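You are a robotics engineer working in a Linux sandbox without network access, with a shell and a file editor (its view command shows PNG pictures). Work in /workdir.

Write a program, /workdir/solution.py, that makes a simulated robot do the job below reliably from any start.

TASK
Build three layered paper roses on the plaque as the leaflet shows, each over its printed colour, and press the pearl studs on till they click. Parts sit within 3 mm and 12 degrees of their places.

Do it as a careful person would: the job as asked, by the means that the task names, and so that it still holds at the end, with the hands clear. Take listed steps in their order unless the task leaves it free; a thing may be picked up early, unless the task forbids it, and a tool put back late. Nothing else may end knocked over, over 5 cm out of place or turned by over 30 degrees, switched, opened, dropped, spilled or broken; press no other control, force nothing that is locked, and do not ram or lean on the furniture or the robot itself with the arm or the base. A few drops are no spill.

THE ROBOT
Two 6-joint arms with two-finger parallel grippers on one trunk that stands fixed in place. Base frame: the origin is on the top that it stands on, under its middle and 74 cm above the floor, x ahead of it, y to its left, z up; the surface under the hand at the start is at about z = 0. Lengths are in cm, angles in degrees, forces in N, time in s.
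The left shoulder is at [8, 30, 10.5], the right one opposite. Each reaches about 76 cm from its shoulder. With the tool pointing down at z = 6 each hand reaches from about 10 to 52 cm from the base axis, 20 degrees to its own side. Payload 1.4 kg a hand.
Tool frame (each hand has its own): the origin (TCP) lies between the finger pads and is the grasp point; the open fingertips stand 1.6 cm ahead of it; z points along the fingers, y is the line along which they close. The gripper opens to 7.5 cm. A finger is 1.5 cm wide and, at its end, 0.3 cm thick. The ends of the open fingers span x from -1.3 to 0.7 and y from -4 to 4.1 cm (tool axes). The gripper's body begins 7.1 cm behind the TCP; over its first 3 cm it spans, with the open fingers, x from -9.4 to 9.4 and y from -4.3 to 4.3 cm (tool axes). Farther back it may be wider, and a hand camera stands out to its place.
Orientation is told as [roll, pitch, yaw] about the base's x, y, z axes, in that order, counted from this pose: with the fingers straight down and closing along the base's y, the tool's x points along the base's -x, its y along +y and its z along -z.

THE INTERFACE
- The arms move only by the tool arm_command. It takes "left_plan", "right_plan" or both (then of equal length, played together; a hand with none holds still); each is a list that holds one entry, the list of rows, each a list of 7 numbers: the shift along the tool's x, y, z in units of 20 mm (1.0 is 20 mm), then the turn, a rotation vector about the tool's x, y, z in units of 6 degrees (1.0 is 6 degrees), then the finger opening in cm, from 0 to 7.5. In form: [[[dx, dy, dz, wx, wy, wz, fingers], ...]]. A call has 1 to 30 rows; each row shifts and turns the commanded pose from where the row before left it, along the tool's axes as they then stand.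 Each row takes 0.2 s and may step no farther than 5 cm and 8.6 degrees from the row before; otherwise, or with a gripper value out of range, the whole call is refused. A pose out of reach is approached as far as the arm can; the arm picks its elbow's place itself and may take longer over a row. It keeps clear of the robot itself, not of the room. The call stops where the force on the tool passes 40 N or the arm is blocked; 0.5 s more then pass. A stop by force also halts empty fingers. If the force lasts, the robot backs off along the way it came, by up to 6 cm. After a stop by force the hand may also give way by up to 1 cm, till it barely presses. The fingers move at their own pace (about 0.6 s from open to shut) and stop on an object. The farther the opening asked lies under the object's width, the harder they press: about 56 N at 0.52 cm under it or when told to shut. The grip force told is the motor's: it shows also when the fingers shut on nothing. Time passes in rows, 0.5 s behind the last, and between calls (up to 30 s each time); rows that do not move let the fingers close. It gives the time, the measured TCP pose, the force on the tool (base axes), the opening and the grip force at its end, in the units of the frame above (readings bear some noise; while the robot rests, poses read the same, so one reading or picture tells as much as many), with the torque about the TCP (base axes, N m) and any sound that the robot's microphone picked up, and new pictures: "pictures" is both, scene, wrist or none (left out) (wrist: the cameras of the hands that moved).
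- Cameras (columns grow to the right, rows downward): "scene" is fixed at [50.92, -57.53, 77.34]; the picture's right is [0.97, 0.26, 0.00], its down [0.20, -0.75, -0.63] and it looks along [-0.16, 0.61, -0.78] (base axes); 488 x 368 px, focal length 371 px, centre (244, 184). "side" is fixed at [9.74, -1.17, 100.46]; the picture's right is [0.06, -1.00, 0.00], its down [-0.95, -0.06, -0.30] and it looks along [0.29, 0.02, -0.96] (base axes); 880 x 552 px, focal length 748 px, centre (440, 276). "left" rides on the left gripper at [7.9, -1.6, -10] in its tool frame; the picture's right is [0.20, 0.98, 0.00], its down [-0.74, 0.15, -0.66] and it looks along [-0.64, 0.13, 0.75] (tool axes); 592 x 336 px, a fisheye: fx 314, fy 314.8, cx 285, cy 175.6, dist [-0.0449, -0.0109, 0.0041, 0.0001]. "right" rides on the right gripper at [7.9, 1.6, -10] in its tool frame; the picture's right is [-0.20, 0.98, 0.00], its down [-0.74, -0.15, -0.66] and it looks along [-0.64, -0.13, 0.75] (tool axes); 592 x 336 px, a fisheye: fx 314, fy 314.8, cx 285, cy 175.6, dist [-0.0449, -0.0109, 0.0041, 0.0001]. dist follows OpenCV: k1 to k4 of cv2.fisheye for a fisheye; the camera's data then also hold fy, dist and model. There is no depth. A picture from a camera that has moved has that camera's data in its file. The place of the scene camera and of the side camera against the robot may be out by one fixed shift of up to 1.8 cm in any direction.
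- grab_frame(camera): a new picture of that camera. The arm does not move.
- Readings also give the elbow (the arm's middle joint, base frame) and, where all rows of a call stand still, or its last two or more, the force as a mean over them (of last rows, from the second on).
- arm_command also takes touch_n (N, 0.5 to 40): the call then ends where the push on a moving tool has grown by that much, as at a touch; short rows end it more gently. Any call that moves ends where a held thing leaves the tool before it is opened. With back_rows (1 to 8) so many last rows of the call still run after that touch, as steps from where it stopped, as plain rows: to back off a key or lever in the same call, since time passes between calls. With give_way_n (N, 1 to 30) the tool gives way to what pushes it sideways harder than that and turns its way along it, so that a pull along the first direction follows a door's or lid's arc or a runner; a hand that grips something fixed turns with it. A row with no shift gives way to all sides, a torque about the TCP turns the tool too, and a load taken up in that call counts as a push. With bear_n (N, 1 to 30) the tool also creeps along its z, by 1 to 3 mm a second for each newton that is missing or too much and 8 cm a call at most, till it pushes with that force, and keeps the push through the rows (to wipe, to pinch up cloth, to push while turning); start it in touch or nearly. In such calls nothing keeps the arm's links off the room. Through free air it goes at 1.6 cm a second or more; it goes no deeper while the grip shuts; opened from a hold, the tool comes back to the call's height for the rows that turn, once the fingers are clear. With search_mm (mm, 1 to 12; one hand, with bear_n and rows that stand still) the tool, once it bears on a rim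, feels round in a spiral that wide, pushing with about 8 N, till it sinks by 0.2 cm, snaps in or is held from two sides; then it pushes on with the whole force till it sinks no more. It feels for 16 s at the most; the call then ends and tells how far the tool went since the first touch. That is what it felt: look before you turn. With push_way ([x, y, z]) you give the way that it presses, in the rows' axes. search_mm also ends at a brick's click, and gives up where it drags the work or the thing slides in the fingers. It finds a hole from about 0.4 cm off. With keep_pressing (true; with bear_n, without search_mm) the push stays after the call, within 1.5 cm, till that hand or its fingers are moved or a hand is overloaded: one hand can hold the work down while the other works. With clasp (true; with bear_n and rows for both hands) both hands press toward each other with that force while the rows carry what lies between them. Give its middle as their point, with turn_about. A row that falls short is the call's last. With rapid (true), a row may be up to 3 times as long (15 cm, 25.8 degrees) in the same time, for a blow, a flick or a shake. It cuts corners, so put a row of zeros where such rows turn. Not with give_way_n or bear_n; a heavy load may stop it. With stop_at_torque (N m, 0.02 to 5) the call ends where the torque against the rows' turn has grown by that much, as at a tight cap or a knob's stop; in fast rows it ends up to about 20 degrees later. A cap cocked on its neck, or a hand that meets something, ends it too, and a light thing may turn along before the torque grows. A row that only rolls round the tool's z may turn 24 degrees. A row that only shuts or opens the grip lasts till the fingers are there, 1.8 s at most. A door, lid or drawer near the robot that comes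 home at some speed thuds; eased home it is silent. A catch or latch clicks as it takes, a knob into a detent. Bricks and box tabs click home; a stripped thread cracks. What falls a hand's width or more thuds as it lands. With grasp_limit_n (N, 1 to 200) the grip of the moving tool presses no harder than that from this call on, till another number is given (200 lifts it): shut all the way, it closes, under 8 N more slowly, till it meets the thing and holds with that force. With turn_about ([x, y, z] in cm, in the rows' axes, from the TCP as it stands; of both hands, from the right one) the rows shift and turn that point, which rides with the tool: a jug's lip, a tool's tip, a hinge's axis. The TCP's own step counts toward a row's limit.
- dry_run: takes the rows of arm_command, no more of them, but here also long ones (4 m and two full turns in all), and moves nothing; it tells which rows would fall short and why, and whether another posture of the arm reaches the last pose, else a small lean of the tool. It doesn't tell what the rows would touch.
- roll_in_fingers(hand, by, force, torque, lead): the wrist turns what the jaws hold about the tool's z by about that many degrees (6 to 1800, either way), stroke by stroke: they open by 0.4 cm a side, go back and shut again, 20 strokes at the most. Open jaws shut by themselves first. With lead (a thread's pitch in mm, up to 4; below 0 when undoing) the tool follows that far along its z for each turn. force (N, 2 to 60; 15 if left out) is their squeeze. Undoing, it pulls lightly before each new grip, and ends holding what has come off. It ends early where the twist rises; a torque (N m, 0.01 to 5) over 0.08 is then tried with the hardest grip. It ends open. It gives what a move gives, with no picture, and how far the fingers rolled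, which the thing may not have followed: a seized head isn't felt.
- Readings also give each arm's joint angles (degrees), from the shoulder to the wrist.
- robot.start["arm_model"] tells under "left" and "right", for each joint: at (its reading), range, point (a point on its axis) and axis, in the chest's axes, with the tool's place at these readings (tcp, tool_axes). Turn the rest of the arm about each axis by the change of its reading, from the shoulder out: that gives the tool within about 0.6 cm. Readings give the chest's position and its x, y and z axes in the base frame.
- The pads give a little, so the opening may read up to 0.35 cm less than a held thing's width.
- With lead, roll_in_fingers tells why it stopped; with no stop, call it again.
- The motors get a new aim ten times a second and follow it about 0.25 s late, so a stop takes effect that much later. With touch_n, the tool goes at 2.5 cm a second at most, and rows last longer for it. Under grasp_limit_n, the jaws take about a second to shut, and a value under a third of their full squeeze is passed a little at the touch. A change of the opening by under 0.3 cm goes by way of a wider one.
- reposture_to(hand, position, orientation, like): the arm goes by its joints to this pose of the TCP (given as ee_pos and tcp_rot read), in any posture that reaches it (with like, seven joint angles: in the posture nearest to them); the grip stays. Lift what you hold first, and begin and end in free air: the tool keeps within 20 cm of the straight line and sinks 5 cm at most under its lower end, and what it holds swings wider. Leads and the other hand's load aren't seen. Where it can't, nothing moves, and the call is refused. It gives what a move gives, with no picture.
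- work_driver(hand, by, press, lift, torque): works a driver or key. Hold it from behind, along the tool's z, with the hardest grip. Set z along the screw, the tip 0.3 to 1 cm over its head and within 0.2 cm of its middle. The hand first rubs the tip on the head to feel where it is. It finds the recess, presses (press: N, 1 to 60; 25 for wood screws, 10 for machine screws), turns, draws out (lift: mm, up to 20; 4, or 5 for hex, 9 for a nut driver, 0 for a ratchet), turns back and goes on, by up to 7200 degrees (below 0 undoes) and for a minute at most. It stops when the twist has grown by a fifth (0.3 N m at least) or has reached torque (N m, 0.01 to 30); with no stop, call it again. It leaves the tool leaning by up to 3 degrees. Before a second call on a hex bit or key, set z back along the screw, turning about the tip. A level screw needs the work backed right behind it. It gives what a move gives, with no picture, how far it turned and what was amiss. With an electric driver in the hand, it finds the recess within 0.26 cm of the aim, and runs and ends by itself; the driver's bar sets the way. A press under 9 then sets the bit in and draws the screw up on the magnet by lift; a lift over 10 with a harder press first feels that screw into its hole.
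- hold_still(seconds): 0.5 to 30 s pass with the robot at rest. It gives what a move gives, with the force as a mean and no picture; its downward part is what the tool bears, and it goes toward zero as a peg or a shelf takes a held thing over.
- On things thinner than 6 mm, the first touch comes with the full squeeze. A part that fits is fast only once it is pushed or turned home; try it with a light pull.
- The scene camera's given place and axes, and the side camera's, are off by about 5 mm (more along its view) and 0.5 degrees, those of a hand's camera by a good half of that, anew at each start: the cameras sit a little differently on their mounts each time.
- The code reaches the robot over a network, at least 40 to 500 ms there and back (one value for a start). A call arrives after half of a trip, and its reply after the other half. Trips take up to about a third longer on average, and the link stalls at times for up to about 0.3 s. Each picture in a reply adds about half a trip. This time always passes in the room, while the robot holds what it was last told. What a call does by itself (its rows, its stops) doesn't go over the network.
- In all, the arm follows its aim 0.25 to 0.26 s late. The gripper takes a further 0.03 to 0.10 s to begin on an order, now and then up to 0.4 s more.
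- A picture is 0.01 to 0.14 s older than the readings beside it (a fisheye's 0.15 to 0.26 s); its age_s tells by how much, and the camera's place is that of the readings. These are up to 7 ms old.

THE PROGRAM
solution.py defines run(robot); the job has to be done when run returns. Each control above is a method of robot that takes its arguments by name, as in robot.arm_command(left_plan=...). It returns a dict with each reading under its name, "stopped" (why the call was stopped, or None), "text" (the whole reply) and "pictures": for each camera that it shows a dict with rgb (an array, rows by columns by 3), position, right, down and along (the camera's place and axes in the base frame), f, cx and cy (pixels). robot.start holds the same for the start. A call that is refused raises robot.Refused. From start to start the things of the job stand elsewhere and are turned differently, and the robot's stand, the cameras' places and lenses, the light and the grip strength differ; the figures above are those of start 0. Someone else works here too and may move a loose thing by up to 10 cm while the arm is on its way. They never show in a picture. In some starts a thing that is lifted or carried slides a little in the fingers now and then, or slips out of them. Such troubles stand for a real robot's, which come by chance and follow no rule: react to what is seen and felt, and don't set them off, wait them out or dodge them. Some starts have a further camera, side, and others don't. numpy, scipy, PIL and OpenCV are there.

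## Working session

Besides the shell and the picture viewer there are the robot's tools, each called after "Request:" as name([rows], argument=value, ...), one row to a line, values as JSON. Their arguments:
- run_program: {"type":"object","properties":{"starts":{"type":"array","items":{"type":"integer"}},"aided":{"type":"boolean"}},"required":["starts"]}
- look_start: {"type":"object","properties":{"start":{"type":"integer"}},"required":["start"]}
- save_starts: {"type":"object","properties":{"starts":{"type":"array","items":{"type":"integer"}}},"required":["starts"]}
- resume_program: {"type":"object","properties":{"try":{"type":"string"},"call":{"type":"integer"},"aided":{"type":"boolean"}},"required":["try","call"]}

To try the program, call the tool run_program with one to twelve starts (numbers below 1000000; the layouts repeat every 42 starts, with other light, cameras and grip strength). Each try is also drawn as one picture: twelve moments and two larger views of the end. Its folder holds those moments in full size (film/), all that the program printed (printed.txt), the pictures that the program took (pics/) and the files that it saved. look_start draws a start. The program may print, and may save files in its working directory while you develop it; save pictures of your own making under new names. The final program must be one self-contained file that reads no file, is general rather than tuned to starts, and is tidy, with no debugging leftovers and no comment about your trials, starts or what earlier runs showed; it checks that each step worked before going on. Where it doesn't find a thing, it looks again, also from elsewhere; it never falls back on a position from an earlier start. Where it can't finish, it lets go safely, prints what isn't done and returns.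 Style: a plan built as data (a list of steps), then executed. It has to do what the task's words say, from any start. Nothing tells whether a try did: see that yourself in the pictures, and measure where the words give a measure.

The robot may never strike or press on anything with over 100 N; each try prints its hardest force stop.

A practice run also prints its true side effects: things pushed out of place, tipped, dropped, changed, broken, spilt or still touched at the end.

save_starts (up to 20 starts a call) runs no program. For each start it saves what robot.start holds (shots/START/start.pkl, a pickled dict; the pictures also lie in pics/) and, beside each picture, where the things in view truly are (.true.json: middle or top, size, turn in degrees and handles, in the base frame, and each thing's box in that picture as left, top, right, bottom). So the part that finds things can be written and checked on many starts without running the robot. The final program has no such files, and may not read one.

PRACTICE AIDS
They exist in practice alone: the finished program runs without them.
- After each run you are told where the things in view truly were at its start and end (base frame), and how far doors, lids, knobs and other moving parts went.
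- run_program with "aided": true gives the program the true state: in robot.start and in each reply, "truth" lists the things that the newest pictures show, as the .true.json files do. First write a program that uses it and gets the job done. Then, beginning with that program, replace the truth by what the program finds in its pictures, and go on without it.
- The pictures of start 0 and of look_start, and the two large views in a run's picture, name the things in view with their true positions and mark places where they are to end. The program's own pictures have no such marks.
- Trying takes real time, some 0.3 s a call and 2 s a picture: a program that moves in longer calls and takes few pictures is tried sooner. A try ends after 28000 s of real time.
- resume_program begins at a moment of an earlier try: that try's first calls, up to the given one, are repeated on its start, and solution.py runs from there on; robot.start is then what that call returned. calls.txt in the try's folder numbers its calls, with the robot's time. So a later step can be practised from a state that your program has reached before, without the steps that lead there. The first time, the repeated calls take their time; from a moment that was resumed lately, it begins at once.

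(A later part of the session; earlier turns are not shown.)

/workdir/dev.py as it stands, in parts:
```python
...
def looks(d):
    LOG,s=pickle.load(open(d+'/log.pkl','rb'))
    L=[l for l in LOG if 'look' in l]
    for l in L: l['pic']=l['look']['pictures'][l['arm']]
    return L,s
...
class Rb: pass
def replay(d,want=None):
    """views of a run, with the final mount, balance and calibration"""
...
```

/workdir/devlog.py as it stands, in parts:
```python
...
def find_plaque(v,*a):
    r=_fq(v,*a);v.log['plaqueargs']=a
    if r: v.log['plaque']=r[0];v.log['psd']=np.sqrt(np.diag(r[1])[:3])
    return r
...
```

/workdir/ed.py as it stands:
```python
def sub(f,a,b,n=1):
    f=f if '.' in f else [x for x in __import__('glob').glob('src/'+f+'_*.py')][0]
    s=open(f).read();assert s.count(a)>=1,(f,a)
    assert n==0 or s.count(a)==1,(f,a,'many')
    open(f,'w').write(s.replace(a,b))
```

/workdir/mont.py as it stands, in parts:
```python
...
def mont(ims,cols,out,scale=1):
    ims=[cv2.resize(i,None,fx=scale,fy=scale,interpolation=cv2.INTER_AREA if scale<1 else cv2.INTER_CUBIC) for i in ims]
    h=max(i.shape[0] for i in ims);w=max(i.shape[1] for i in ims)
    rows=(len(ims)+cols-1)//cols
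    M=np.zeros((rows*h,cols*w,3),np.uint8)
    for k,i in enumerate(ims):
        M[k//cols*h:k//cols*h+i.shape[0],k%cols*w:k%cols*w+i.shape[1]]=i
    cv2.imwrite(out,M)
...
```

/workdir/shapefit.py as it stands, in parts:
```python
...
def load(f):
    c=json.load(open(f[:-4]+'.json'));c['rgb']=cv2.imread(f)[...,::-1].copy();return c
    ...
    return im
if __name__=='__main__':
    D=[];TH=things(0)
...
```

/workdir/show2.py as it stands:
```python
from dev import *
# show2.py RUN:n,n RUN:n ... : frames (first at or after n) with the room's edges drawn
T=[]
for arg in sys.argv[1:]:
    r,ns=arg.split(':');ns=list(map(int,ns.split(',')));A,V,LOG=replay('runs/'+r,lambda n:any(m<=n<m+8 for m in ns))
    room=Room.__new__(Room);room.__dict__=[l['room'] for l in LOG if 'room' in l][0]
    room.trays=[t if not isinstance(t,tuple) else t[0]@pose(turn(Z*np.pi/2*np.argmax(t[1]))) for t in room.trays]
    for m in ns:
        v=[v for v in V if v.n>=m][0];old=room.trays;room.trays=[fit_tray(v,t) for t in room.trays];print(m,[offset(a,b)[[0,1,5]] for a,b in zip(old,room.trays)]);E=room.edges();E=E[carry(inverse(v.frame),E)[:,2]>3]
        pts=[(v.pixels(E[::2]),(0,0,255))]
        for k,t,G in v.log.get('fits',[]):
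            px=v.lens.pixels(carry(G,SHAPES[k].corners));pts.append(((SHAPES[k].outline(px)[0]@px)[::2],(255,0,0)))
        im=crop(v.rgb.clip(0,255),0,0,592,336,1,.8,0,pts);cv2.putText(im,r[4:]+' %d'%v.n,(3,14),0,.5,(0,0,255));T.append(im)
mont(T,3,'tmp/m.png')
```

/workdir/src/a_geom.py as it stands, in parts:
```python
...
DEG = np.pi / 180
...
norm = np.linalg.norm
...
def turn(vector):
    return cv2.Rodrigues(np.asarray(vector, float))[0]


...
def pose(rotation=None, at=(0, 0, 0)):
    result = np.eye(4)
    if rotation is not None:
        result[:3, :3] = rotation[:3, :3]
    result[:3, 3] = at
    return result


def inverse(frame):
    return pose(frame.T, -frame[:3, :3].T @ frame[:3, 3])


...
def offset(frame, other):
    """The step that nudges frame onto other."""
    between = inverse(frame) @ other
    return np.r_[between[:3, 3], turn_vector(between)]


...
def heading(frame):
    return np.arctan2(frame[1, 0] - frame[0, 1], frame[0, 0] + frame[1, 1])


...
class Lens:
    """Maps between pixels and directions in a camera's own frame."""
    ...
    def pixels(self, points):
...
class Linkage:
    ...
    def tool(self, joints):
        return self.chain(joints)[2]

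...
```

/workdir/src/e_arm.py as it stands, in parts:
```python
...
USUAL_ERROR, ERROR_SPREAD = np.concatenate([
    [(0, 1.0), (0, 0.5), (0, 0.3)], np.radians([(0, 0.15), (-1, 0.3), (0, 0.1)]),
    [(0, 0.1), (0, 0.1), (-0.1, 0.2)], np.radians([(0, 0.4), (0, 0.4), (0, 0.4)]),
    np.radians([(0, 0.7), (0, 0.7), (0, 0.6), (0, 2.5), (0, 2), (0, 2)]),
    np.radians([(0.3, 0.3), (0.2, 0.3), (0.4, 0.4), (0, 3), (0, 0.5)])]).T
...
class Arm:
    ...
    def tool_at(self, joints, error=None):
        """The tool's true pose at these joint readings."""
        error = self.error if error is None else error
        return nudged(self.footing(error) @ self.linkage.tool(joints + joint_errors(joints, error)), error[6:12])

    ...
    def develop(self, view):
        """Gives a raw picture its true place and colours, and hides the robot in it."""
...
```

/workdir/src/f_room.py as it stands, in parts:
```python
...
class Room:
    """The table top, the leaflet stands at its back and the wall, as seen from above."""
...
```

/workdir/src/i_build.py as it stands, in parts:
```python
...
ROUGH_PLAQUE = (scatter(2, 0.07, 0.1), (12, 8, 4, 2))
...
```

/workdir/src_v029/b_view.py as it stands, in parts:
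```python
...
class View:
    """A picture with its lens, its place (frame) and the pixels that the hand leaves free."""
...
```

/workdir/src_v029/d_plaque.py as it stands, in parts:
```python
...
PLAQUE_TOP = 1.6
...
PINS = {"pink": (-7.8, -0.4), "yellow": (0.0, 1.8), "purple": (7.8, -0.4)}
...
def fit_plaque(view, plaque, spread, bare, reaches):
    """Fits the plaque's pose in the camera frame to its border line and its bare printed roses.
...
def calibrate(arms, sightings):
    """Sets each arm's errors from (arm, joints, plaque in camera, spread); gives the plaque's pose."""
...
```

```bash
cd /workdir && for r in 032_start18 032_start36; do echo $r; grep -n -B7 -A3 '!!' runs/$r/trace.txt | cut -c1-150; done; grep -n -A2 -B2 'SLIDE' runs/032_start{1,9}/trace.txt | cut -c1-170; grep -n refound runs/032*/trace.txt
```

```text
032_start18
24-#111 MOUNT leaf yellow
25-#112   choose left cost 6.5 tilt 0 spin 11 direct 0 4.5 [ 45.61  15.92   0.00]  lean 0
26-#117   choose left cost 0.9 tilt 0 spin -23 direct 1 1.5 [48.07 15.06 -0.18]  lean 2
27-#122   choose left cost 2.4 tilt -10 spin -25 direct 1 1.5 [48.60 15.02 -0.15]  lean 2
28-#125     down [ 0.12 -0.02 -0.17] 65
29-#127     down [ 0.06 -0.01 -0.08] 65
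30-#128     down [ 0.08  0.04 -0.16] 65
31:#129   !! pick_up the fingers missed it
32-#132   choose left cost 2.6 tilt 0 spin -9 direct 1 1.5 [ 40.91  34.40   0.43]  lean 1
33-#137   choose left cost 8.0 tilt -1 spin -5 direct 0 0 [ 40.40  34.14   0.35] [ 2.17  1.25  0.00] lean 2
34-#137   SLIDE
--
127-#335   choose left cost 2.9 tilt 10 spin -0 direct 1 5.6 [10.55 44.77 -0.00]  lean 2
128-#339     down [-0.11 -0.10  0.00] 127
129-#340     down [ 0.06  0.02  0.05] 127
130-#341     down [ 0.05  0.02  0.03] 127
131-#343     held [-0.42 -0.02  2.44] lean 2 z -0.07 0.98 5.56
132-#345     held [-0.42 -0.02  2.44] lean 2 z 6.23 1.0 5.56
133-#349     held [-0.42 -0.02  2.44] lean 0 z 6.16 0.97 5.56
134:#349   !! track_plaque the plaque isn't where it was
135-#353   refound [ 32.68  13.47] -91
136-#357     held [-0.42 -0.02  2.44] lean 0 z 6.36 0.92 5.56
137:#357   !! track_plaque the plaque isn't where it was
138-#361   refound [ 32.68  12.19] -91
139-#365     held [-0.42 -0.02  2.44] lean 0 z 6.27 0.94 5.56
140:#365   !! track_plaque the plaque isn't where it was
141-#369   refound [ 32.67  12.22] -91
142-#372   over [-31  27  85  72 -13  67]
143-#373     held [-0.42 -0.02  2.44] lean 1 z 5.15 0.94 5.56
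--
207-#520   choose right cost 4.4 tilt 0 spin -72 direct 1 4.3 [ 46.51 -16.65   0.44]  lean 1
208-#523     down [ 0.09  0.05  0.11] 67
209-#525     down [-0.01  0.01 -0.01] 67
210-#526     down [-0.04 -0.03 -0.03] 67
211-#528     held [ 0.04  0.03  2.41] lean 2 z 0.46 0.97 4.24
212-#530     held [ 0.04  0.03  2.41] lean 3 z 5.76 1.0 4.24
213-#534     held [ 0.04  0.03  2.41] lean 0 z 5.61 0.62 4.24
214:#534   !! track_plaque the plaque isn't where it was
215-#538   refound [ 34.44  13.49] -92
216-#542     held [ 0.04  0.03  2.41] lean 1 z 6.28 0.79 4.24
217-#542       tip [-1.07  2.01 -2.36] sd [ 0.04  0.03  0.06] true [ 2.00  1.20  2.35] [1.6, -0.8, 2.3]
--
227-#567     rim 0.96 0
228-#567   =>  8.881784197001252e-16 (array([ 0.00,  0.00, -0.00]), 0, 1)
229-#571   choose left cost 5.4 tilt -10 spin -18 direct 1 3.1 [49.07  7.56 -0.09]  lean 1
230-#577   choose left cost 1.6 tilt -10 spin -19 direct 1 3.1 [49.27  7.04 -0.09]  lean 1
231-#581     down [ 0.04  0.01  0.87] 48
232-#585     down [ 0.08 -0.01  0.28] 48
233-#588     down [ 0.04  0.01  0.61] 50
234:#589   !! pick_up the fingers don't get down to it
235-#593   choose left cost 0.0 tilt 0 spin 16 direct 1 3.1 [ 23.54   8.15   0.00]  lean 0
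236-#598   choose left cost 0.0 tilt 0 spin 16 direct 1 3.1 [22.77  8.60 -0.02]  lean 1
237-#601     down [ 0.11 -0.16  0.07] 112
032_start36
28-#130     held [-0.03  0.02  1.53] lean 5 z 3.08 0.85 1.42
29-#130       tip [ 0.02 -0.02  0.90] sd [ 0.01  0.01  0.01] true [ 0.07  0.04 -0.85] [-2.3, 1.4, 1.7]
30-#135     rim 0.96 0
31-#135   =>  2.220446049250313e-15 (array([ 0.07,  0.04, -0.00]), 0, 1)
32-#135 MOUNT leaf yellow
33-#136   choose left cost 0.5 tilt 10 spin 47 direct 1 1.5 [ 29.01  25.64   0.40]  lean 0
34-#141   choose left cost 0.5 tilt 10 spin 43 direct 1 1.5 [ 28.94  26.09   0.41]  lean 0
35:#143   !! pick_up it isn't under the hand
36-#146   choose left cost 0.1 tilt 0 spin 9 direct 1 1.5 [ 38.19  26.79   0.41]  lean 0
37-#151   choose left cost 0.1 tilt 0 spin 9 direct 1 1.5 [ 38.32  26.60   0.41]  lean 0
38-#154     down [ 0.15  0.01 -0.09] 93
--
145-#362   choose left cost 4.7 tilt 32 spin -6 direct 0 5.6 [ 18.48  37.81   0.48]  lean 6
146-#365     down [ 0.11  0.04  0.06] 120
147-#366     down [ 0.08  0.00  0.02] 120
148-#367     down [ 0.08  0.00  0.02] 120
149-#369     held [-1.20  0.01  1.95] lean 6 z 0.48 0.97 5.54
150-#371     held [-1.20  0.01  1.95] lean 11 z 6.16 0.99 5.54
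151-#374       arm_command ['stopped in row 6 (left hand): the held thing left the tool; the commanded pose is now the measured one']
152:#375   !! move it slipped out of the fingers
153:#375   !! mount no search
154-#379   choose right cost 0.1 tilt 0 spin 20 direct 1 4.3 [ 30.49 -34.30   0.00]  lean 0
155-#384   choose right cost 0.1 tilt 0 spin 22 direct 1 4.3 [ 30.44 -34.26   0.01]  lean 0
156-#387     down [ 0.09 -0.08  0.06] 118
--
207-#598   choose right cost 0.3 tilt 0 spin 12 direct 1 3.1 [ 33.73 -22.82   0.40]  lean 1
208-#601     down [ 0.08  0.01  0.09] 107
209-#602     down [-0.08 -0.02 -0.04] 107
210-#603     down [-0.07 -0.03 -0.06] 107
211-#605     held [ 0.03  0.03  2.44] lean 2 z 0.34 0.96 3.07
212-#607     held [ 0.03  0.03  2.44] lean 2 z 6.17 0.95 3.07
213-#610       arm_command ['stopped in row 16 (right hand): the held thing left the tool; the commanded pose is now the measured one']
214:#611   !! move it slipped out of the fingers
215-#612   choose right cost 0.1 tilt 0 spin -18 direct 1 1.4 [ 37.07 -17.55   0.40]  lean 0
216-#617   choose right cost 0.1 tilt 0 spin -18 direct 1 1.4 [ 37.21 -17.69   0.39]  lean 0
217-#620     down [-0.17 -0.01 -0.14] 92
runs/032_start1/trace.txt-3-#59   choose left cost 12.1 tilt 19 spin 43 direct 0 0 [ 15.19  30.71   0.00] [-1.29  4.83  0.00] lean 0
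runs/032_start1/trace.txt-4-#64   choose left cost 11.9 tilt 18 spin 42 direct 0 0 [15.17 31.11 -0.01] [-1.29  4.83  0.00] lean 1
runs/032_start1/trace.txt:5:#64   SLIDE
runs/032_start1/trace.txt-6-#67     down [ 0.08 -0.00  0.08] 135
runs/032_start1/trace.txt-7-#71     down [ 0.02  0.02 -0.07] 135
--
runs/032_start1/trace.txt-9-#77   choose left cost 10.1 tilt 19 spin -38 direct 0 0 [13.86 36.08 -0.01] [ 1.29  4.83  0.00] lean 1
runs/032_start1/trace.txt-10-#83   choose left cost 10.9 tilt 20 spin -36 direct 0 0 [ 13.60  35.07   0.00] [ 1.94  7.24  0.00] lean 2
runs/032_start1/trace.txt:11:#83   SLIDE
runs/032_start1/trace.txt-12-#86     down [ 0.14  0.12  0.05] 135
runs/032_start1/trace.txt-13-#87     down [ 0.02  0.04 -0.02] 135
--
runs/032_start1/trace.txt-160-#401   choose left cost 8.8 tilt -22 spin 13 direct 0 0 [ 20.66 -17.67   0.40] [ 1.77 -1.77  0.00] lean 3
runs/032_start1/trace.txt-161-#406   choose left cost 9.3 tilt -21 spin -17 direct 0 0 [ 20.89 -17.86   0.38] [ 2.50 -4.33  0.00] lean 2
runs/032_start1/trace.txt:162:#406   SLIDE
runs/032_start1/trace.txt-163-#409     down [ 0.09 -0.04  0.02] 75
runs/032_start1/trace.txt-164-#410     down [ 0.04 -0.08  0.06] 75
--
runs/032_start9/trace.txt-51-#164       dry_run ["left hand would fall short: row 24, 25 (row 24: the arm would meet the robot's body; short by 1.2 cm and 0.0 degrees; an
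runs/032_start9/trace.txt-52-#165   choose left cost 11.1 tilt 19 spin 32 direct 0 0 [ 13.79  34.84   0.01] [ 4.83  1.29  0.00] lean 0
runs/032_start9/trace.txt:53:#165   SLIDE
runs/032_start9/trace.txt-54-#168     down [ 0.00  0.02  0.00] 135
runs/032_start9/trace.txt-55-#170     down [ 0.02  0.02 -0.10] 135
runs/032_start18/trace.txt:135:#353   refound [ 32.68  13.47] -91
runs/032_start18/trace.txt:138:#361   refound [ 32.68  12.19] -91
runs/032_start18/trace.txt:141:#369   refound [ 32.67  12.22] -91
runs/032_start18/trace.txt:215:#538   refound [ 34.44  13.49] -92
```

```bash
cd /workdir && sed -n '1,75p;143,175p' runs/032_start18/trace.txt | grep -v held | cut -c1-190; cat > t50.py <<'E'
from dev import *
# history of the true pose of things: t50.py RUN name
LOG,s=pickle.load(open('runs/'+sys.argv[1]+'/log.pkl','rb'));last={}
for i,l in enumerate(LOG):
    for x in l['r'].get('truth',[]):
        if sys.argv[2] in x['name'] and 'block' not in x['name']:
            c=np.r_[x['centre'],x['yaw']/10,x.get('tilt',0)/10];o=last.setdefault(x['name'],[])
            if all(abs(c-d).max()>.3 for d in o): o.append(c);print(i+1,x['name'][:14],x['centre'],x['yaw'],x.get('tilt'))
E
python t50.py 032_start18 plaque; python - <<'E'
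from dev import *
A,V,LOG=replay('runs/032_start18',lambda n:False)
for a in A.values(): print(np.round((a.error-USUAL_ERROR)/ERROR_SPREAD,1))
E
cat src/d_plaque.py | sed -n '60,150p'
```

```text
#64 plaque [ 34.95  13.72] -92 foot 56.5 trays 2 la-pu(12,45)0.13 la-pi(39,45)0.15 st-pe(44,24)0.09 st-pe(57,-13)0.06 me-pu(44,-19)0.12 sm-pu(24,-26)0.11 st-pe(11,-24)0.04 st-pe(31,5)0.03 me
#64 MOUNT leaf pink
#68   choose left cost 0.0 tilt 0 spin -11 direct 1 1.5 [ 30.84  35.91   0.40]  lean 0
#73   choose left cost 0.0 tilt 0 spin -14 direct 1 1.5 [ 27.95  36.26   0.30]  lean 1
#78   choose left cost 0.0 tilt 0 spin -14 direct 1 1.5 [ 27.74  36.43   0.32]  lean 1
#81     down [ 0.05  0.03 -0.02] 121
#82     down [-0.08 -0.01 -0.05] 121
#83     down [-0.04 -0.02 -0.09] 121
#91       tip [-1.10  1.74 -2.93] sd [ 0.01  0.01  0.02] true [ 1.88 -0.76  2.85] [-6.6, 3.5, -1.8]
#93   over [-18  13 102  66  -3 -16]
#94       tip [ 0.16 -0.08 -1.45] sd [ 0.01  0.01  0.02] true [-0.22 -0.03  1.35] [2.7, -2.5, 1.0]
#98       tip [-0.16  0.00 -0.41] sd [ 0.01  0.01  0.02] true [ 0.08  0.06  0.35] [-2.5, 0.0, 1.2]
#104       tip [ 0.02 -0.07  0.41] sd [ 0.01  0.01  0.02] true [-0.08 -0.06 -0.45] [4.6, -1.5, -0.8]
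#106       tip [-0.01 -0.06  0.75] sd [ 0.01  0.01  0.02] true [-0.00  0.00 -0.85] [-1.7, -0.1, 1.2]
#111     rim 0.98 0
#111   =>  2.220446049250313e-15 (array([-0.08, -0.06, -0.00]), 0, 0)
#111 MOUNT leaf yellow
#112   choose left cost 6.5 tilt 0 spin 11 direct 0 4.5 [ 45.61  15.92   0.00]  lean 0
#117   choose left cost 0.9 tilt 0 spin -23 direct 1 1.5 [48.07 15.06 -0.18]  lean 2
#122   choose left cost 2.4 tilt -10 spin -25 direct 1 1.5 [48.60 15.02 -0.15]  lean 2
#125     down [ 0.12 -0.02 -0.17] 65
#127     down [ 0.06 -0.01 -0.08] 65
#128     down [ 0.08  0.04 -0.16] 65
#129   !! pick_up the fingers missed it
#132   choose left cost 2.6 tilt 0 spin -9 direct 1 1.5 [ 40.91  34.40   0.43]  lean 1
#137   choose left cost 8.0 tilt -1 spin -5 direct 0 0 [ 40.40  34.14   0.35] [ 2.17  1.25  0.00] lean 2
#137   SLIDE
#140     down [ 0.22 -0.02  0.36] 89
#144     down [-0.04 -0.02  0.03] 89
#145     down [-0.02 -0.03  0.07] 89
#150   choose left cost 0.7 tilt 0 spin -9 direct 1 1.5 [ 42.57  35.16   0.23]  lean 2
#155   choose left cost 0.2 tilt 0 spin -9 direct 1 1.5 [ 42.00  34.92   0.35]  lean 3
#158     down [-0.10 -0.07 -0.15] 82
#159     down [ 0.02  0.07 -0.05] 82
#160     down [ 0.06  0.02 -0.09] 82
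#168       tip [ 0.33  2.12 -2.91] sd [ 0.01  0.01  0.03] true [ 2.03 -0.56  2.85] [5.1, -4.4, 0.9]
#171   over [-33  23  90  68  -3 -41]
#172       tip [ 0.09 -0.05 -1.16] sd [ 0.02  0.01  0.02] true [-0.02 -0.10  1.05] [1.4, -0.2, 1.2]
#176       tip [-0.25  0.17 -0.54] sd [ 0.02  0.01  0.02] true [ 0.25  0.26  0.45] [-1.4, 0.7, 1.2]
#181       tip [-0.15  0.08 -0.37] sd [ 0.02  0.01  0.02] true [ 0.13  0.18  0.25] [-1.3, 0.9, 1.9]
#184       tip [-0.06 -0.04  0.17] sd [ 0.02  0.01  0.02] true [ 0.02  0.10 -0.25] [-3.7, 2.2, 0.8]
#186       tip [ 0.06 -0.09  0.89] sd [ 0.02  0.01  0.02] true [ 0.00  0.00 -0.85] [-1.4, 1.2, 2.2]
#191     rim 0.98 6
#191   =>  0.10471975511966214 (array([ 0.00,  0.00, -0.00]), 0, 7)
#191 MOUNT leaf purple
#192   choose left cost 2.6 tilt -10 spin -25 direct 1 1.5 [48.60 15.02 -0.15]  lean 2
#197   choose left cost 1.1 tilt 0 spin -25 direct 1 1.5 [48.50 14.88 -0.15]  lean 1
#201     down [-0.00  0.10  0.17] 43
#202     down [-0.08  0.05  0.03] 42
#203     down [-0.11  0.08 -0.01] 42
#211       tip [-2.87 -2.40 -3.12] sd [ 0.01  0.01  0.02] true [-3.65 -0.50  3.15] [8.2, -2.6, 1.9]
#214   over [-34  20  93  64  -3  71]
#215       tip [ 0.28  0.01 -1.42] sd [ 0.01  0.01  0.02] true [ 0.30 -0.09  1.45] [-1.7, 1.0, 0.8]
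#220       tip [-0.17  0.07 -0.59] sd [ 0.01  0.01  0.02] true [-0.11  0.20  0.55] [-2.2, 1.3, -0.2]
#373       tip [ 0.27  0.58 -1.29] sd [ 0.01  0.01  0.03] true [ 0.31 -0.60  1.30] [-0.3, -0.3, 0.4]
#376       tip [-0.07  0.02 -0.47] sd [ 0.01  0.01  0.03] true [ 0.08 -0.06  0.40] [-3.5, 1.1, 1.4]
#378       tip [-0.00 -0.04  0.12] sd [ 0.01  0.01  0.02] true [ 0.08 -0.06 -0.10] [-3.8, 1.9, 1.3]
#382       tip [-0.01 -0.02  0.77] sd [ 0.01  0.01  0.02] true [ 0.08 -0.06 -0.80] [-2.0, 1.7, 1.7]
#387     rim 0.95 -2
#387   =>  -0.03490658503988575 (array([ 0.00,  0.00, -0.00]), 0, 0)
#387 MOUNT medium pink
#388       dry_run ["left hand would fall short: row 24, 25, 26, 27, 28, 29 (row 24: the arm would meet the robot's body; short by 0.7 cm and 0.0 degrees; another posture of the arm reaches 
#389       dry_run ["left hand would fall short: row 25, 26 (row 25: the arm would meet the robot's body; short by 0.9 cm and 0.0 degrees; another posture of the arm reaches the last pose)"]
#390       dry_run ["left hand would fall short: row 23, 24, 25, 26, 27, 28, 29, 30 (row 23: the arm would meet the robot's body; short by 0.4 cm and 0.0 degrees; no clear posture reaches th
#394   choose right cost 3.6 tilt -10 spin -17 direct 0 4.3 [ 11.84   0.37   0.00]  lean 0
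#402   choose left cost 0.0 tilt 0 spin 1 direct 1 4.3 [13.23  0.96 -0.06]  lean 1
#407   choose left cost 0.0 tilt 0 spin 4 direct 1 4.3 [12.29  0.65 -0.02]  lean 0
#410     down [ 0.13 -0.17 -0.02] 104
#412     down [ 0.03  0.06 -0.01] 104
#413     down [-0.01  0.02 -0.06] 104
#421       tip [-2.21  0.45 -2.09] sd [ 0.03  0.03  0.04] true [ 0.30  2.10  2.05] [-0.1, 0.6, 1.0]
#425   over [-13  13 102  66  -4  15]
#426       tip [ 0.07 -0.11 -1.26] sd [ 0.02  0.01  0.03] true [-0.20 -0.20  1.15] [2.1, -0.3, 0.4]
#429       tip [-0.20  0.02 -0.55] sd [ 0.02  0.01  0.03] true [-0.10  0.10  0.55] [-1.3, 0.5, 1.0]
#433       tip [ 0.05  0.02  0.39] sd [ 0.02  0.01  0.02] true [ 0.00 -0.10 -0.45] [3.3, -1.0, -1.2]
#436       tip [ 0.02  0.10  0.51] sd [ 0.02  0.01  0.02] true [ 0.10 -0.10 -0.55] [-2.5, 0.0, 1.4]
1 rose plaque [35.8, 15.5, 2.0] -90.0 0
43 rose plaque [33.5, 13.6, 2.0] -90.0 0
[ 0.6 -1.4 -0.2 -1.   1.3 -0.2  3.9  3.1  3.3 -1.   1.8 -0.8 -1.1  0.5 -0.7  0.6  0.9 -0.9 -0.3 -0.5  1.4  0.2  1.9]
[-0.2  1.9 -2.8 -1.  -1.5 -0.2 -0.9 -1.3  1.6  0.3  0.5  0.4 -1.3  0.1 -1.6 -0.5 -0.4 -0.   0.  -0.8  0.4  1.2  0.5]


def ink_to_paper(colours):
    inside, outside = beside(colours, -2.5), beside(colours, 3)
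    fits = (saturation(inside) > 0.22) & (saturation(outside) < 0.2) & (outside.sum(2) > inside.sum(2))
    return -slope(saturation(colours)) / 0.03 * fits


def fit_plaque(view, plaque, spread, bare, reaches):
    """Fits the plaque's pose in the camera frame to its border line and its bare printed roses.

    spread is the covariance of a step from the expected pose. Gives the pose, its new spread and the matches.
    """
    features = [(*border_points(), gold_line)] + [(*rose_points(colour), ink_to_paper) for colour in bare]
    step, stiffness = np.zeros(6), np.linalg.inv(np.linalg.cholesky(spread))
    for reach in reaches:
        frame, matches = nudged(plaque, step), []
        for points, tangents, strength in features:
            pixels, normals = edge_normals(view.lens, carry(frame, points), tangents @ frame[:3, :3].T)
            shift, found = view.search(pixels, normals, reach, strength)
            matches.append(np.c_[points, pixels + normals * shift[:, None], normals][found])
        matches = np.concatenate(matches)

        def misfit(x):
            pixels = view.lens.pixels(carry(nudged(plaque, x), matches[:, :3]))
            return ((pixels - matches[:, 3:5]) * matches[:, 5:]).sum(1)

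        step, information = robust_fit(misfit, step, max(0.7, reach / 5), lambda x: stiffness @ x)
    return nudged(plaque, step), np.linalg.inv(information), matches[abs(misfit(step)) < 1]


def spot_plaque(view, heights):
    """Rough poses of the plaque, from pairs of roses, printed or this high, that lie as far apart as its pins."""
    roses = []
    for colour in PINS:
        level = PLAQUE_TOP + heights[colour]
        for patch in patches(view, colour):
            rim = view.on_level(cv2.convexHull(patch.astype(np.int32))[:, 0], level)[:, :2].astype(np.float32)
            middle, radius = cv2.minEnclosingCircle(rim)
            around = view.pixels(ring(radius + 1.0, level) + [*middle, 0])[None]
            paper = tinted(view.sample(around), "pearl")[view.shows(around)]
            if 0.9 < radius < 4.5 and len(paper) and paper.mean() > 0.3:
                roses.append((colour, np.array(middle)))
    guesses = []
    for (first, here), (second, there) in itertools.combinations(roses, 2):
        seen, printed = there - here, np.subtract(PINS[second], PINS[first])
        if first != second and 0.8 < norm(seen) / norm(printed) < 1.25:
            turned = turn(Z * (np.arctan2(*seen[::-1]) - np.arctan2(*printed[::-1])))
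            eye = view.frame[:3, 3]
            pin = eye + (np.r_[here, PLAQUE_TOP] - eye) * norm(printed) / norm(seen)
            guesses.append(pose(turned, pin - turned @ [*PINS[first], 0]))
    return guesses


def find_plaque(view, guesses, bare, spread, reaches):
    """The best fit from these rough poses: the pose in the camera frame and its spread, or None."""
    best, most = None, 0
    for guess in guesses:
        seen, left, matches = fit_plaque(view, inverse(view.frame) @ guess, spread, bare, reaches)
        on_border = (abs(matches[:, :2]) == BORDER_HALF).any(1).sum()
        visible = view.shows(view.lens.pixels(carry(seen, border_points()[0]))).sum()
        if on_border > max(14, 0.55 * visible) and len(matches) > most:
            best, most = (seen, left), len(matches)
    return best


def calibrate(arms, sightings):
    """Sets each arm's errors from (arm, joints, plaque in camera, spread); gives the plaque's pose."""
    def plaque_at(x):
        return pose(turn(Z * x[2]), [x[0], x[1], PLAQUE_TOP])

    def misfit(x):
        errors = dict(zip(arms, x[3:].reshape(len(arms), -1)))
        rows = [(error - USUAL_ERROR) / ERROR_SPREAD for error in errors.values()]
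        rows += [(arm.tool_at(arm.first_joints, error) - arm.linkage.tool(arm.first_joints))[:3, 3] / [0.3, 0.3, 0.15]
                 for arm, error in errors.items()]
        for (arm, joints, seen, _), weight in zip(sightings, weights):
            row = weight @ offset(seen, inverse(arm.tool_at(joints, errors[arm]) @ arm.mount) @ plaque_at(x))
            rows.append(row / (1 + row @ row / 16) ** 0.25)
        return np.concatenate(rows)

    play = np.diag(np.repeat([0.07, 0.15 * DEG], 3) ** 2)
    weights = [np.linalg.inv(np.linalg.cholesky(sighting[3] + play)) for sighting in sightings]
    arm, joints, seen, _ = sightings[0]
    first = arm.tool_at(joints) @ arm.mount @ seen
    fit = least_squares(misfit, np.r_[first[:2, 3], heading(first), np.ravel([arm.error for arm in arms])]).x
    for arm, error in zip(arms, fit[3:].reshape(len(arms), -1)):
        arm.error = error
    return plaque_at(fit)
```

```bash
cd /workdir && python t50.py 032_start36 leaf | head -8; grep -n -B3 '!!' runs/031_start30/trace.txt | cut -c1-150; python t50.py 031_start30 stud | head; python t50.py 031_start30 'medium ye'; rm -f tmp/m.png; python show2.py 032_start36:140,143,146
```

```text
1 paper leaf pai [28.9, 25.9, 0.8] 43.0 0
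1 paper leaf pai [58.7, 33.2, 0.4] 2.0 0
1 paper leaf pai [38.2, 26.5, 0.8] 3.0 0
82 paper leaf pai [58.7, 33.2, 0.4] 3.0 5
84 paper leaf pai [58.9, 33.2, 6.9] 3.0 1
88 paper leaf pai [15.6, -1.6, 7.2] -59.0 3
89 paper leaf pai [15.7, -2.0, 7.2] -59.0 2
91 paper leaf pai [15.8, -1.9, 1.2] -60.0 1
192-#462     held [-0.18 -0.04  2.31] lean 1 z 6.48 0.99 4.25
193-#488   choose right cost 0.6 tilt 0 spin 65 direct 1 4.3 [ 36.74 -26.76   0.40]  lean 0
194-#493   choose right cost 0.6 tilt 0 spin 66 direct 1 4.3 [ 36.70 -26.68   0.39]  lean 1
195:#495   !! pick_up it isn't under the hand
--
223-#635     held [-0.05 -0.02  2.34] lean 1 z 6.16 0.82 3.04
224-#658   choose right cost 6.0 tilt -10 spin -3 direct 0 1.4 [ 53.48 -26.66  -0.02]  lean 0
225-#663   choose right cost 12.8 tilt -10 spin -4 direct 0 1.4 [ 53.61 -25.85   0.01]  lean 0
226:#665   !! pick_up it isn't under the hand
1 pearl stud [53.5, -26.7, 0.8] 36.0 151
1 pearl stud [29.8, -23.0, 1.1] 8.0 0
1 pearl stud [64.4, -23.8, 0.7] 26.0 0
594 pearl stud [53.6, -25.6, 0.7] -13.0 82
685 pearl stud [64.3, -23.8, 7.3] 25.0 0
689 pearl stud [34.4, 0.3, 7.7] 64.0 11
690 pearl stud [27.6, -6.5, 0.7] -44.0 93
722 pearl stud [29.9, -23.0, 7.1] 8.0 1
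726 pearl stud [34.7, -4.3, 7.8] 27.0 25
727 pearl stud [44.7, -9.5, 0.7] 178.0 132
1 medium yellow  [36.8, -26.6, 1.2] -11.0 0
494 medium yellow  [38.2, -20.0, 1.2] -13.0 0
140 [array([0.055, 0.263, 0.005]), array([0., 0., 0.])]
143 [array([ 0.068, -0.135, -0.01 ]), array([0., 0., 0.])]
146 [array([ 0.144,  0.09 , -0.008]), array([0., 0., 0.])]
```

View /workdir/tmp/m.png

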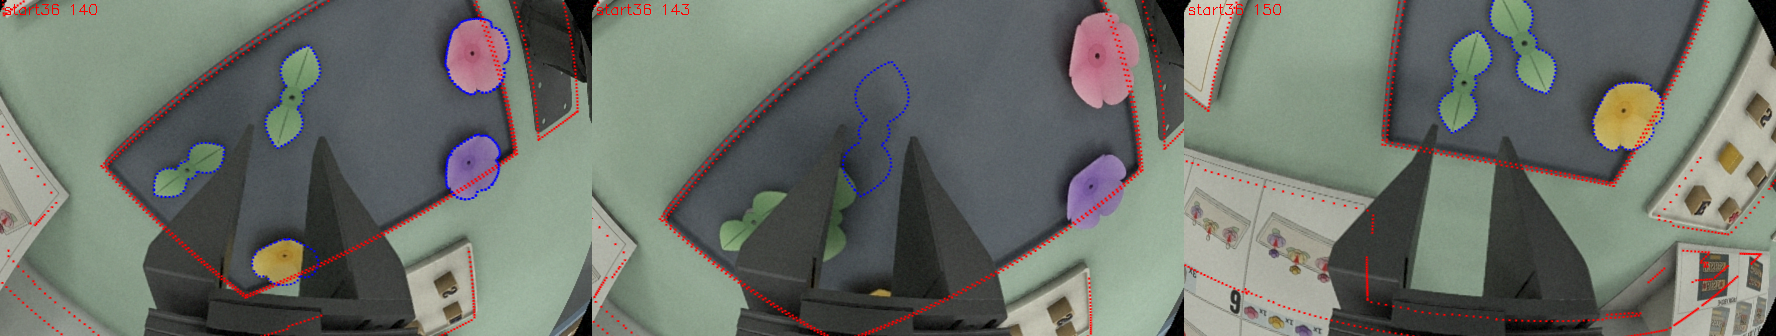

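```bash
cd /workdir && python - <<'E'
from ed import sub
s=open('src/d_plaque.py').read()
s=s[:s.index('def calibrate')]+'''def calibrate(arms, sightings):
    """Sets each arm's errors from (arm, joints, plaque in camera, spread); gives the plaque's latest pose.

    Someone may have moved the plaque between any two of the sightings.
    """
    def plaque_at(x):
        return pose(turn(Z * x[2]), [x[0], x[1], PLAQUE_TOP])

    def misfit(x, moved_at):
        errors = dict(zip(arms, x[6:].reshape(len(arms), -1)))
        rows = [(error - USUAL_ERROR) / ERROR_SPREAD for error in errors.values()] + [x[3:6] / [8, 8, 0.2]]
        rows += [(arm.tool_at(arm.first_joints, error) - arm.linkage.tool(arm.first_joints))[:3, 3] / [0.3, 0.3, 0.15]
                 for arm, error in errors.items()]
        for number, (arm, joints, seen, _) in enumerate(sightings):
            plaque = plaque_at(x[:3] + x[3:6] * (number < moved_at))
            row = weights[number] @ offset(seen, inverse(arm.tool_at(joints, errors[arm]) @ arm.mount) @ plaque)
            rows.append(row / (1 + row @ row / 16) ** 0.25)
        return np.concatenate(rows)

    play = np.diag(np.repeat([0.07, 0.15 * DEG], 3) ** 2)
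    weights = [np.linalg.inv(np.linalg.cholesky(sighting[3] + play)) for sighting in sightings]
    arm, joints, seen, _ = sightings[-1]
    last = arm.tool_at(joints) @ arm.mount @ seen
    start = np.r_[last[:2, 3], heading(last), np.zeros(3), np.ravel([arm.error for arm in arms])]
    fits = [least_squares(misfit, start, args=(moved_at,), x_scale="jac", ftol=1e-3) for moved_at in range(len(sightings))]
    best = min(fits, key=lambda fit: fit.cost + 10 * (fit is not fits[0])).x
    for arm, error in zip(arms, best[6:].reshape(len(arms), -1)):
        arm.error = error
    return plaque_at(best)
'''
open('src/d_plaque.py','w').write(s)
E
cat > t51.py <<'E'
from dev import *
import dev
for d in sys.argv[1:]:
    A,V,LOG=replay(d,lambda n:False);S=[]
    for l in LOG:
        if 'plaque' in l and 'joints' in l:
            a=A[l['arm']];v=View(l['r']['pictures'][a.name]);v.joints,v.width,v.partner_joints=l['joints'],l['width'],np.radians([-65*a.linkage.side,0,85,80,0,0]);a.develop(v)
            f=fit_plaque(v,l['plaque'],ROUGH_PLAQUE[0],PINS,(2,));S.append((a,v.joints,f[0],f[1]))
        if 'room' in l: break
    old=[a.error for a in A.values()]
    for a in A.values(): a.error=USUAL_ERROR
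    C=[];ls=least_squares
    def L(*a,**k):
        r=ls(*a,**k);C.append(r);return r
    dev.least_squares=L;t=time.time();P=calibrate(list(A.values()),S)
    print(d[5:],'%.0fs'%(time.time()-t),'%.1f'%C[0].cost,np.round([C[0].cost-c.cost for c in C[1:]]).astype(int),P[:2,3],max(abs((a.error-o)/ERROR_SPREAD).max() for a,o in zip(A.values(),old)).round(2))
E
python t51.py runs/032* runs/031* runs/029* runs/027* 2>&1 | tail -20
```

```text
032_start1 9s 21.7 [0 0 1 2 1 1 1 1 2 1] [19.395 -0.46 ] 0.06
032_start18 21s 220.7 [  1   5   5   8  34  77 124 202 127 100  32   7] [33.501 13.483] 3.94
032_start36 20s 26.2 [1 0 0 1 0 1 1 1 2 0 2 0 3] [29.412  5.546] 0.04
032_start9 16s 17.1 [1 0 1 1 1 1 1 0 0 1 0 1 1] [31.689 15.439] 0.18
031_start30 20s 24.5 [0 0 0 0 0 0 0 1 1 1 2 2 1] [35.225  3.416] 0.06
029_start1 11s 23.7 [1 0 0 2 1 0 1 1 1 1] [19.382 -0.424] 0.07
029_start20 25s 29.5 [3 2 1 4 2 2 1 2 0 0 2 3] [30.775 -9.609] 0.09
029_start35 28s 30.1 [1 0 1 1 1 2 1 1 0 0 1 1 2] [31.158 25.694] 0.05
029_start36 26s 24.1 [0 0 1 0 1 0 1 0 1 0 1 0 3] [29.407  5.562] 0.03
029_start5 23s 23.8 [1 0 1 0 1 0 0 0 1 0 0 2] [34.573 -4.816] 0.07
029_start9 22s 18.1 [1 0 0 1 1 1 0 0 0 1 1 2 5] [31.701 15.412] 1.24
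Traceback (most recent call last):
  File "/workdir/t51.py", line 4, in <module>
    A,V,LOG=replay(d,lambda n:False);S=[]
            ~~~~~~^^^^^^^^^^^^^^^^^^
  File "/workdir/dev.py", line 27, in replay
    LOG,s=pickle.load(open(d+'/log.pkl','rb'));rb=Rb();rb.start=s;A={n:Arm(rb,n) for n in ('left','right')};V=[]
                      ~~~~^^^^^^^^^^^^^^^^^^^
FileNotFoundError: [Errno 2] No such file or directory: 'runs/027_start10/log.pkl'
```

```bash
cd /workdir && python - <<'E'
from ed import sub
sub('d','''    fits = [least_squares(misfit, start, args=(moved_at,), x_scale="jac", ftol=1e-3) for moved_at in range(len(sightings))]
''','''    fits = [least_squares(misfit, start, args=(0,))]
    if fits[0].cost > 2.5 * len(sightings):
        fits += [least_squares(misfit, start, args=(moved_at,), ftol=1e-3) for moved_at in range(1, len(sightings))]
''')
E
cat > t52.py <<'E'
from dev import *
# collect the sample views
S=[]
for d in sorted(glob.glob('runs/03[12]_*')):
    LOG,s=pickle.load(open(d+'/log.pkl','rb'));ns=[i+1 for i,l in enumerate(LOG) if 'sample' in l]
    A,V,LOG=replay(d,lambda n:n in ns);room=[l['room'] for l in LOG if 'room' in l][0];last=None
    for v in V:
        k,t,x,built,P=v.log['sample']
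        if x!=last: S.append(dict(run=d[5:],n=v.n,kind=k,tint=t,built=built,room=dict(room,plaque=P),views=[],first=x));last=x
        T=[y for y in v.truth if y['name']==x['name']]
        if T:
            y=min(T,key=lambda y:norm(np.subtract(y['centre'],x['centre'])))
            if norm(np.subtract(y['centre'],x['centre']))<3: S[-1]['truth']=y
        f=find_plaque(v,[P],[c for c in built if len(built[c])<2],*ROUGH_PLAQUE)
        if f and np.trace(f[1][:2,:2])<.15**2: v.plaque=v.frame@f[0]
        S[-1]['views'].append(dict(rgb=v.rgb.astype(np.float16),free=v.free,frame=v.frame,plaque=v.plaque,lens=v.lens.__dict__,base=v.arm.linkage.base))
pickle.dump(S,open('samples.pkl','wb'))
E
python t52.py; cat > smp.py <<'E'
from dev import *
def samples():
    S=pickle.load(open('samples.pkl','rb'))
    for s in S:
        r=Room.__new__(Room);r.__dict__=s['room'];s['room']=r;V=[];s.setdefault('truth',s['first'])
        for d in s['views']:
            v=View.__new__(View);v.__dict__=dict(d);v.rgb=v.rgb.astype(np.float32);v.lens=Lens.__new__(Lens);v.lens.__dict__=d['lens'];v.arm=Rb();v.arm.linkage=Rb();v.arm.linkage.base=d['base'];V.append(v)
        s['views']=V
    return S
def cut(v,p,r,size=150,pts=()):
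    c=np.round(v.pixels(p));s=int(r*314/norm(p-v.frame[:3,3]))+2
    im=cv2.resize(cv2.getRectSubPix(np.clip(255*(v.rgb/255)**.8,0,255).astype(np.uint8)[...,::-1].copy(),(2*s+1,2*s+1),tuple(c)),(size,size),interpolation=cv2.INTER_CUBIC)
    for P,col in pts:
        for q in P: cv2.circle(im,tuple(int(x) for x in ((q-c+s+.5)*size/(2*s+1)-.5)*16),9,col,-1,cv2.LINE_AA,4)
    return im
if __name__=='__main__':
    T=[]
    for i,s in enumerate(samples()):
        for j,v in enumerate(s['views'][:3]):
            im=cut(v,np.array(s['truth']['centre']),3.6);T.append(im)
            if j==0: cv2.putText(im,'%d %s %d'%(i,s['kind'][:2],s['truth']['tilt']),(2,12),0,.45,(0,0,255))
    mont(T,12,'tmp/m.png')
E
rm -f tmp/m.png; python smp.py
```

```text
(no output)
```

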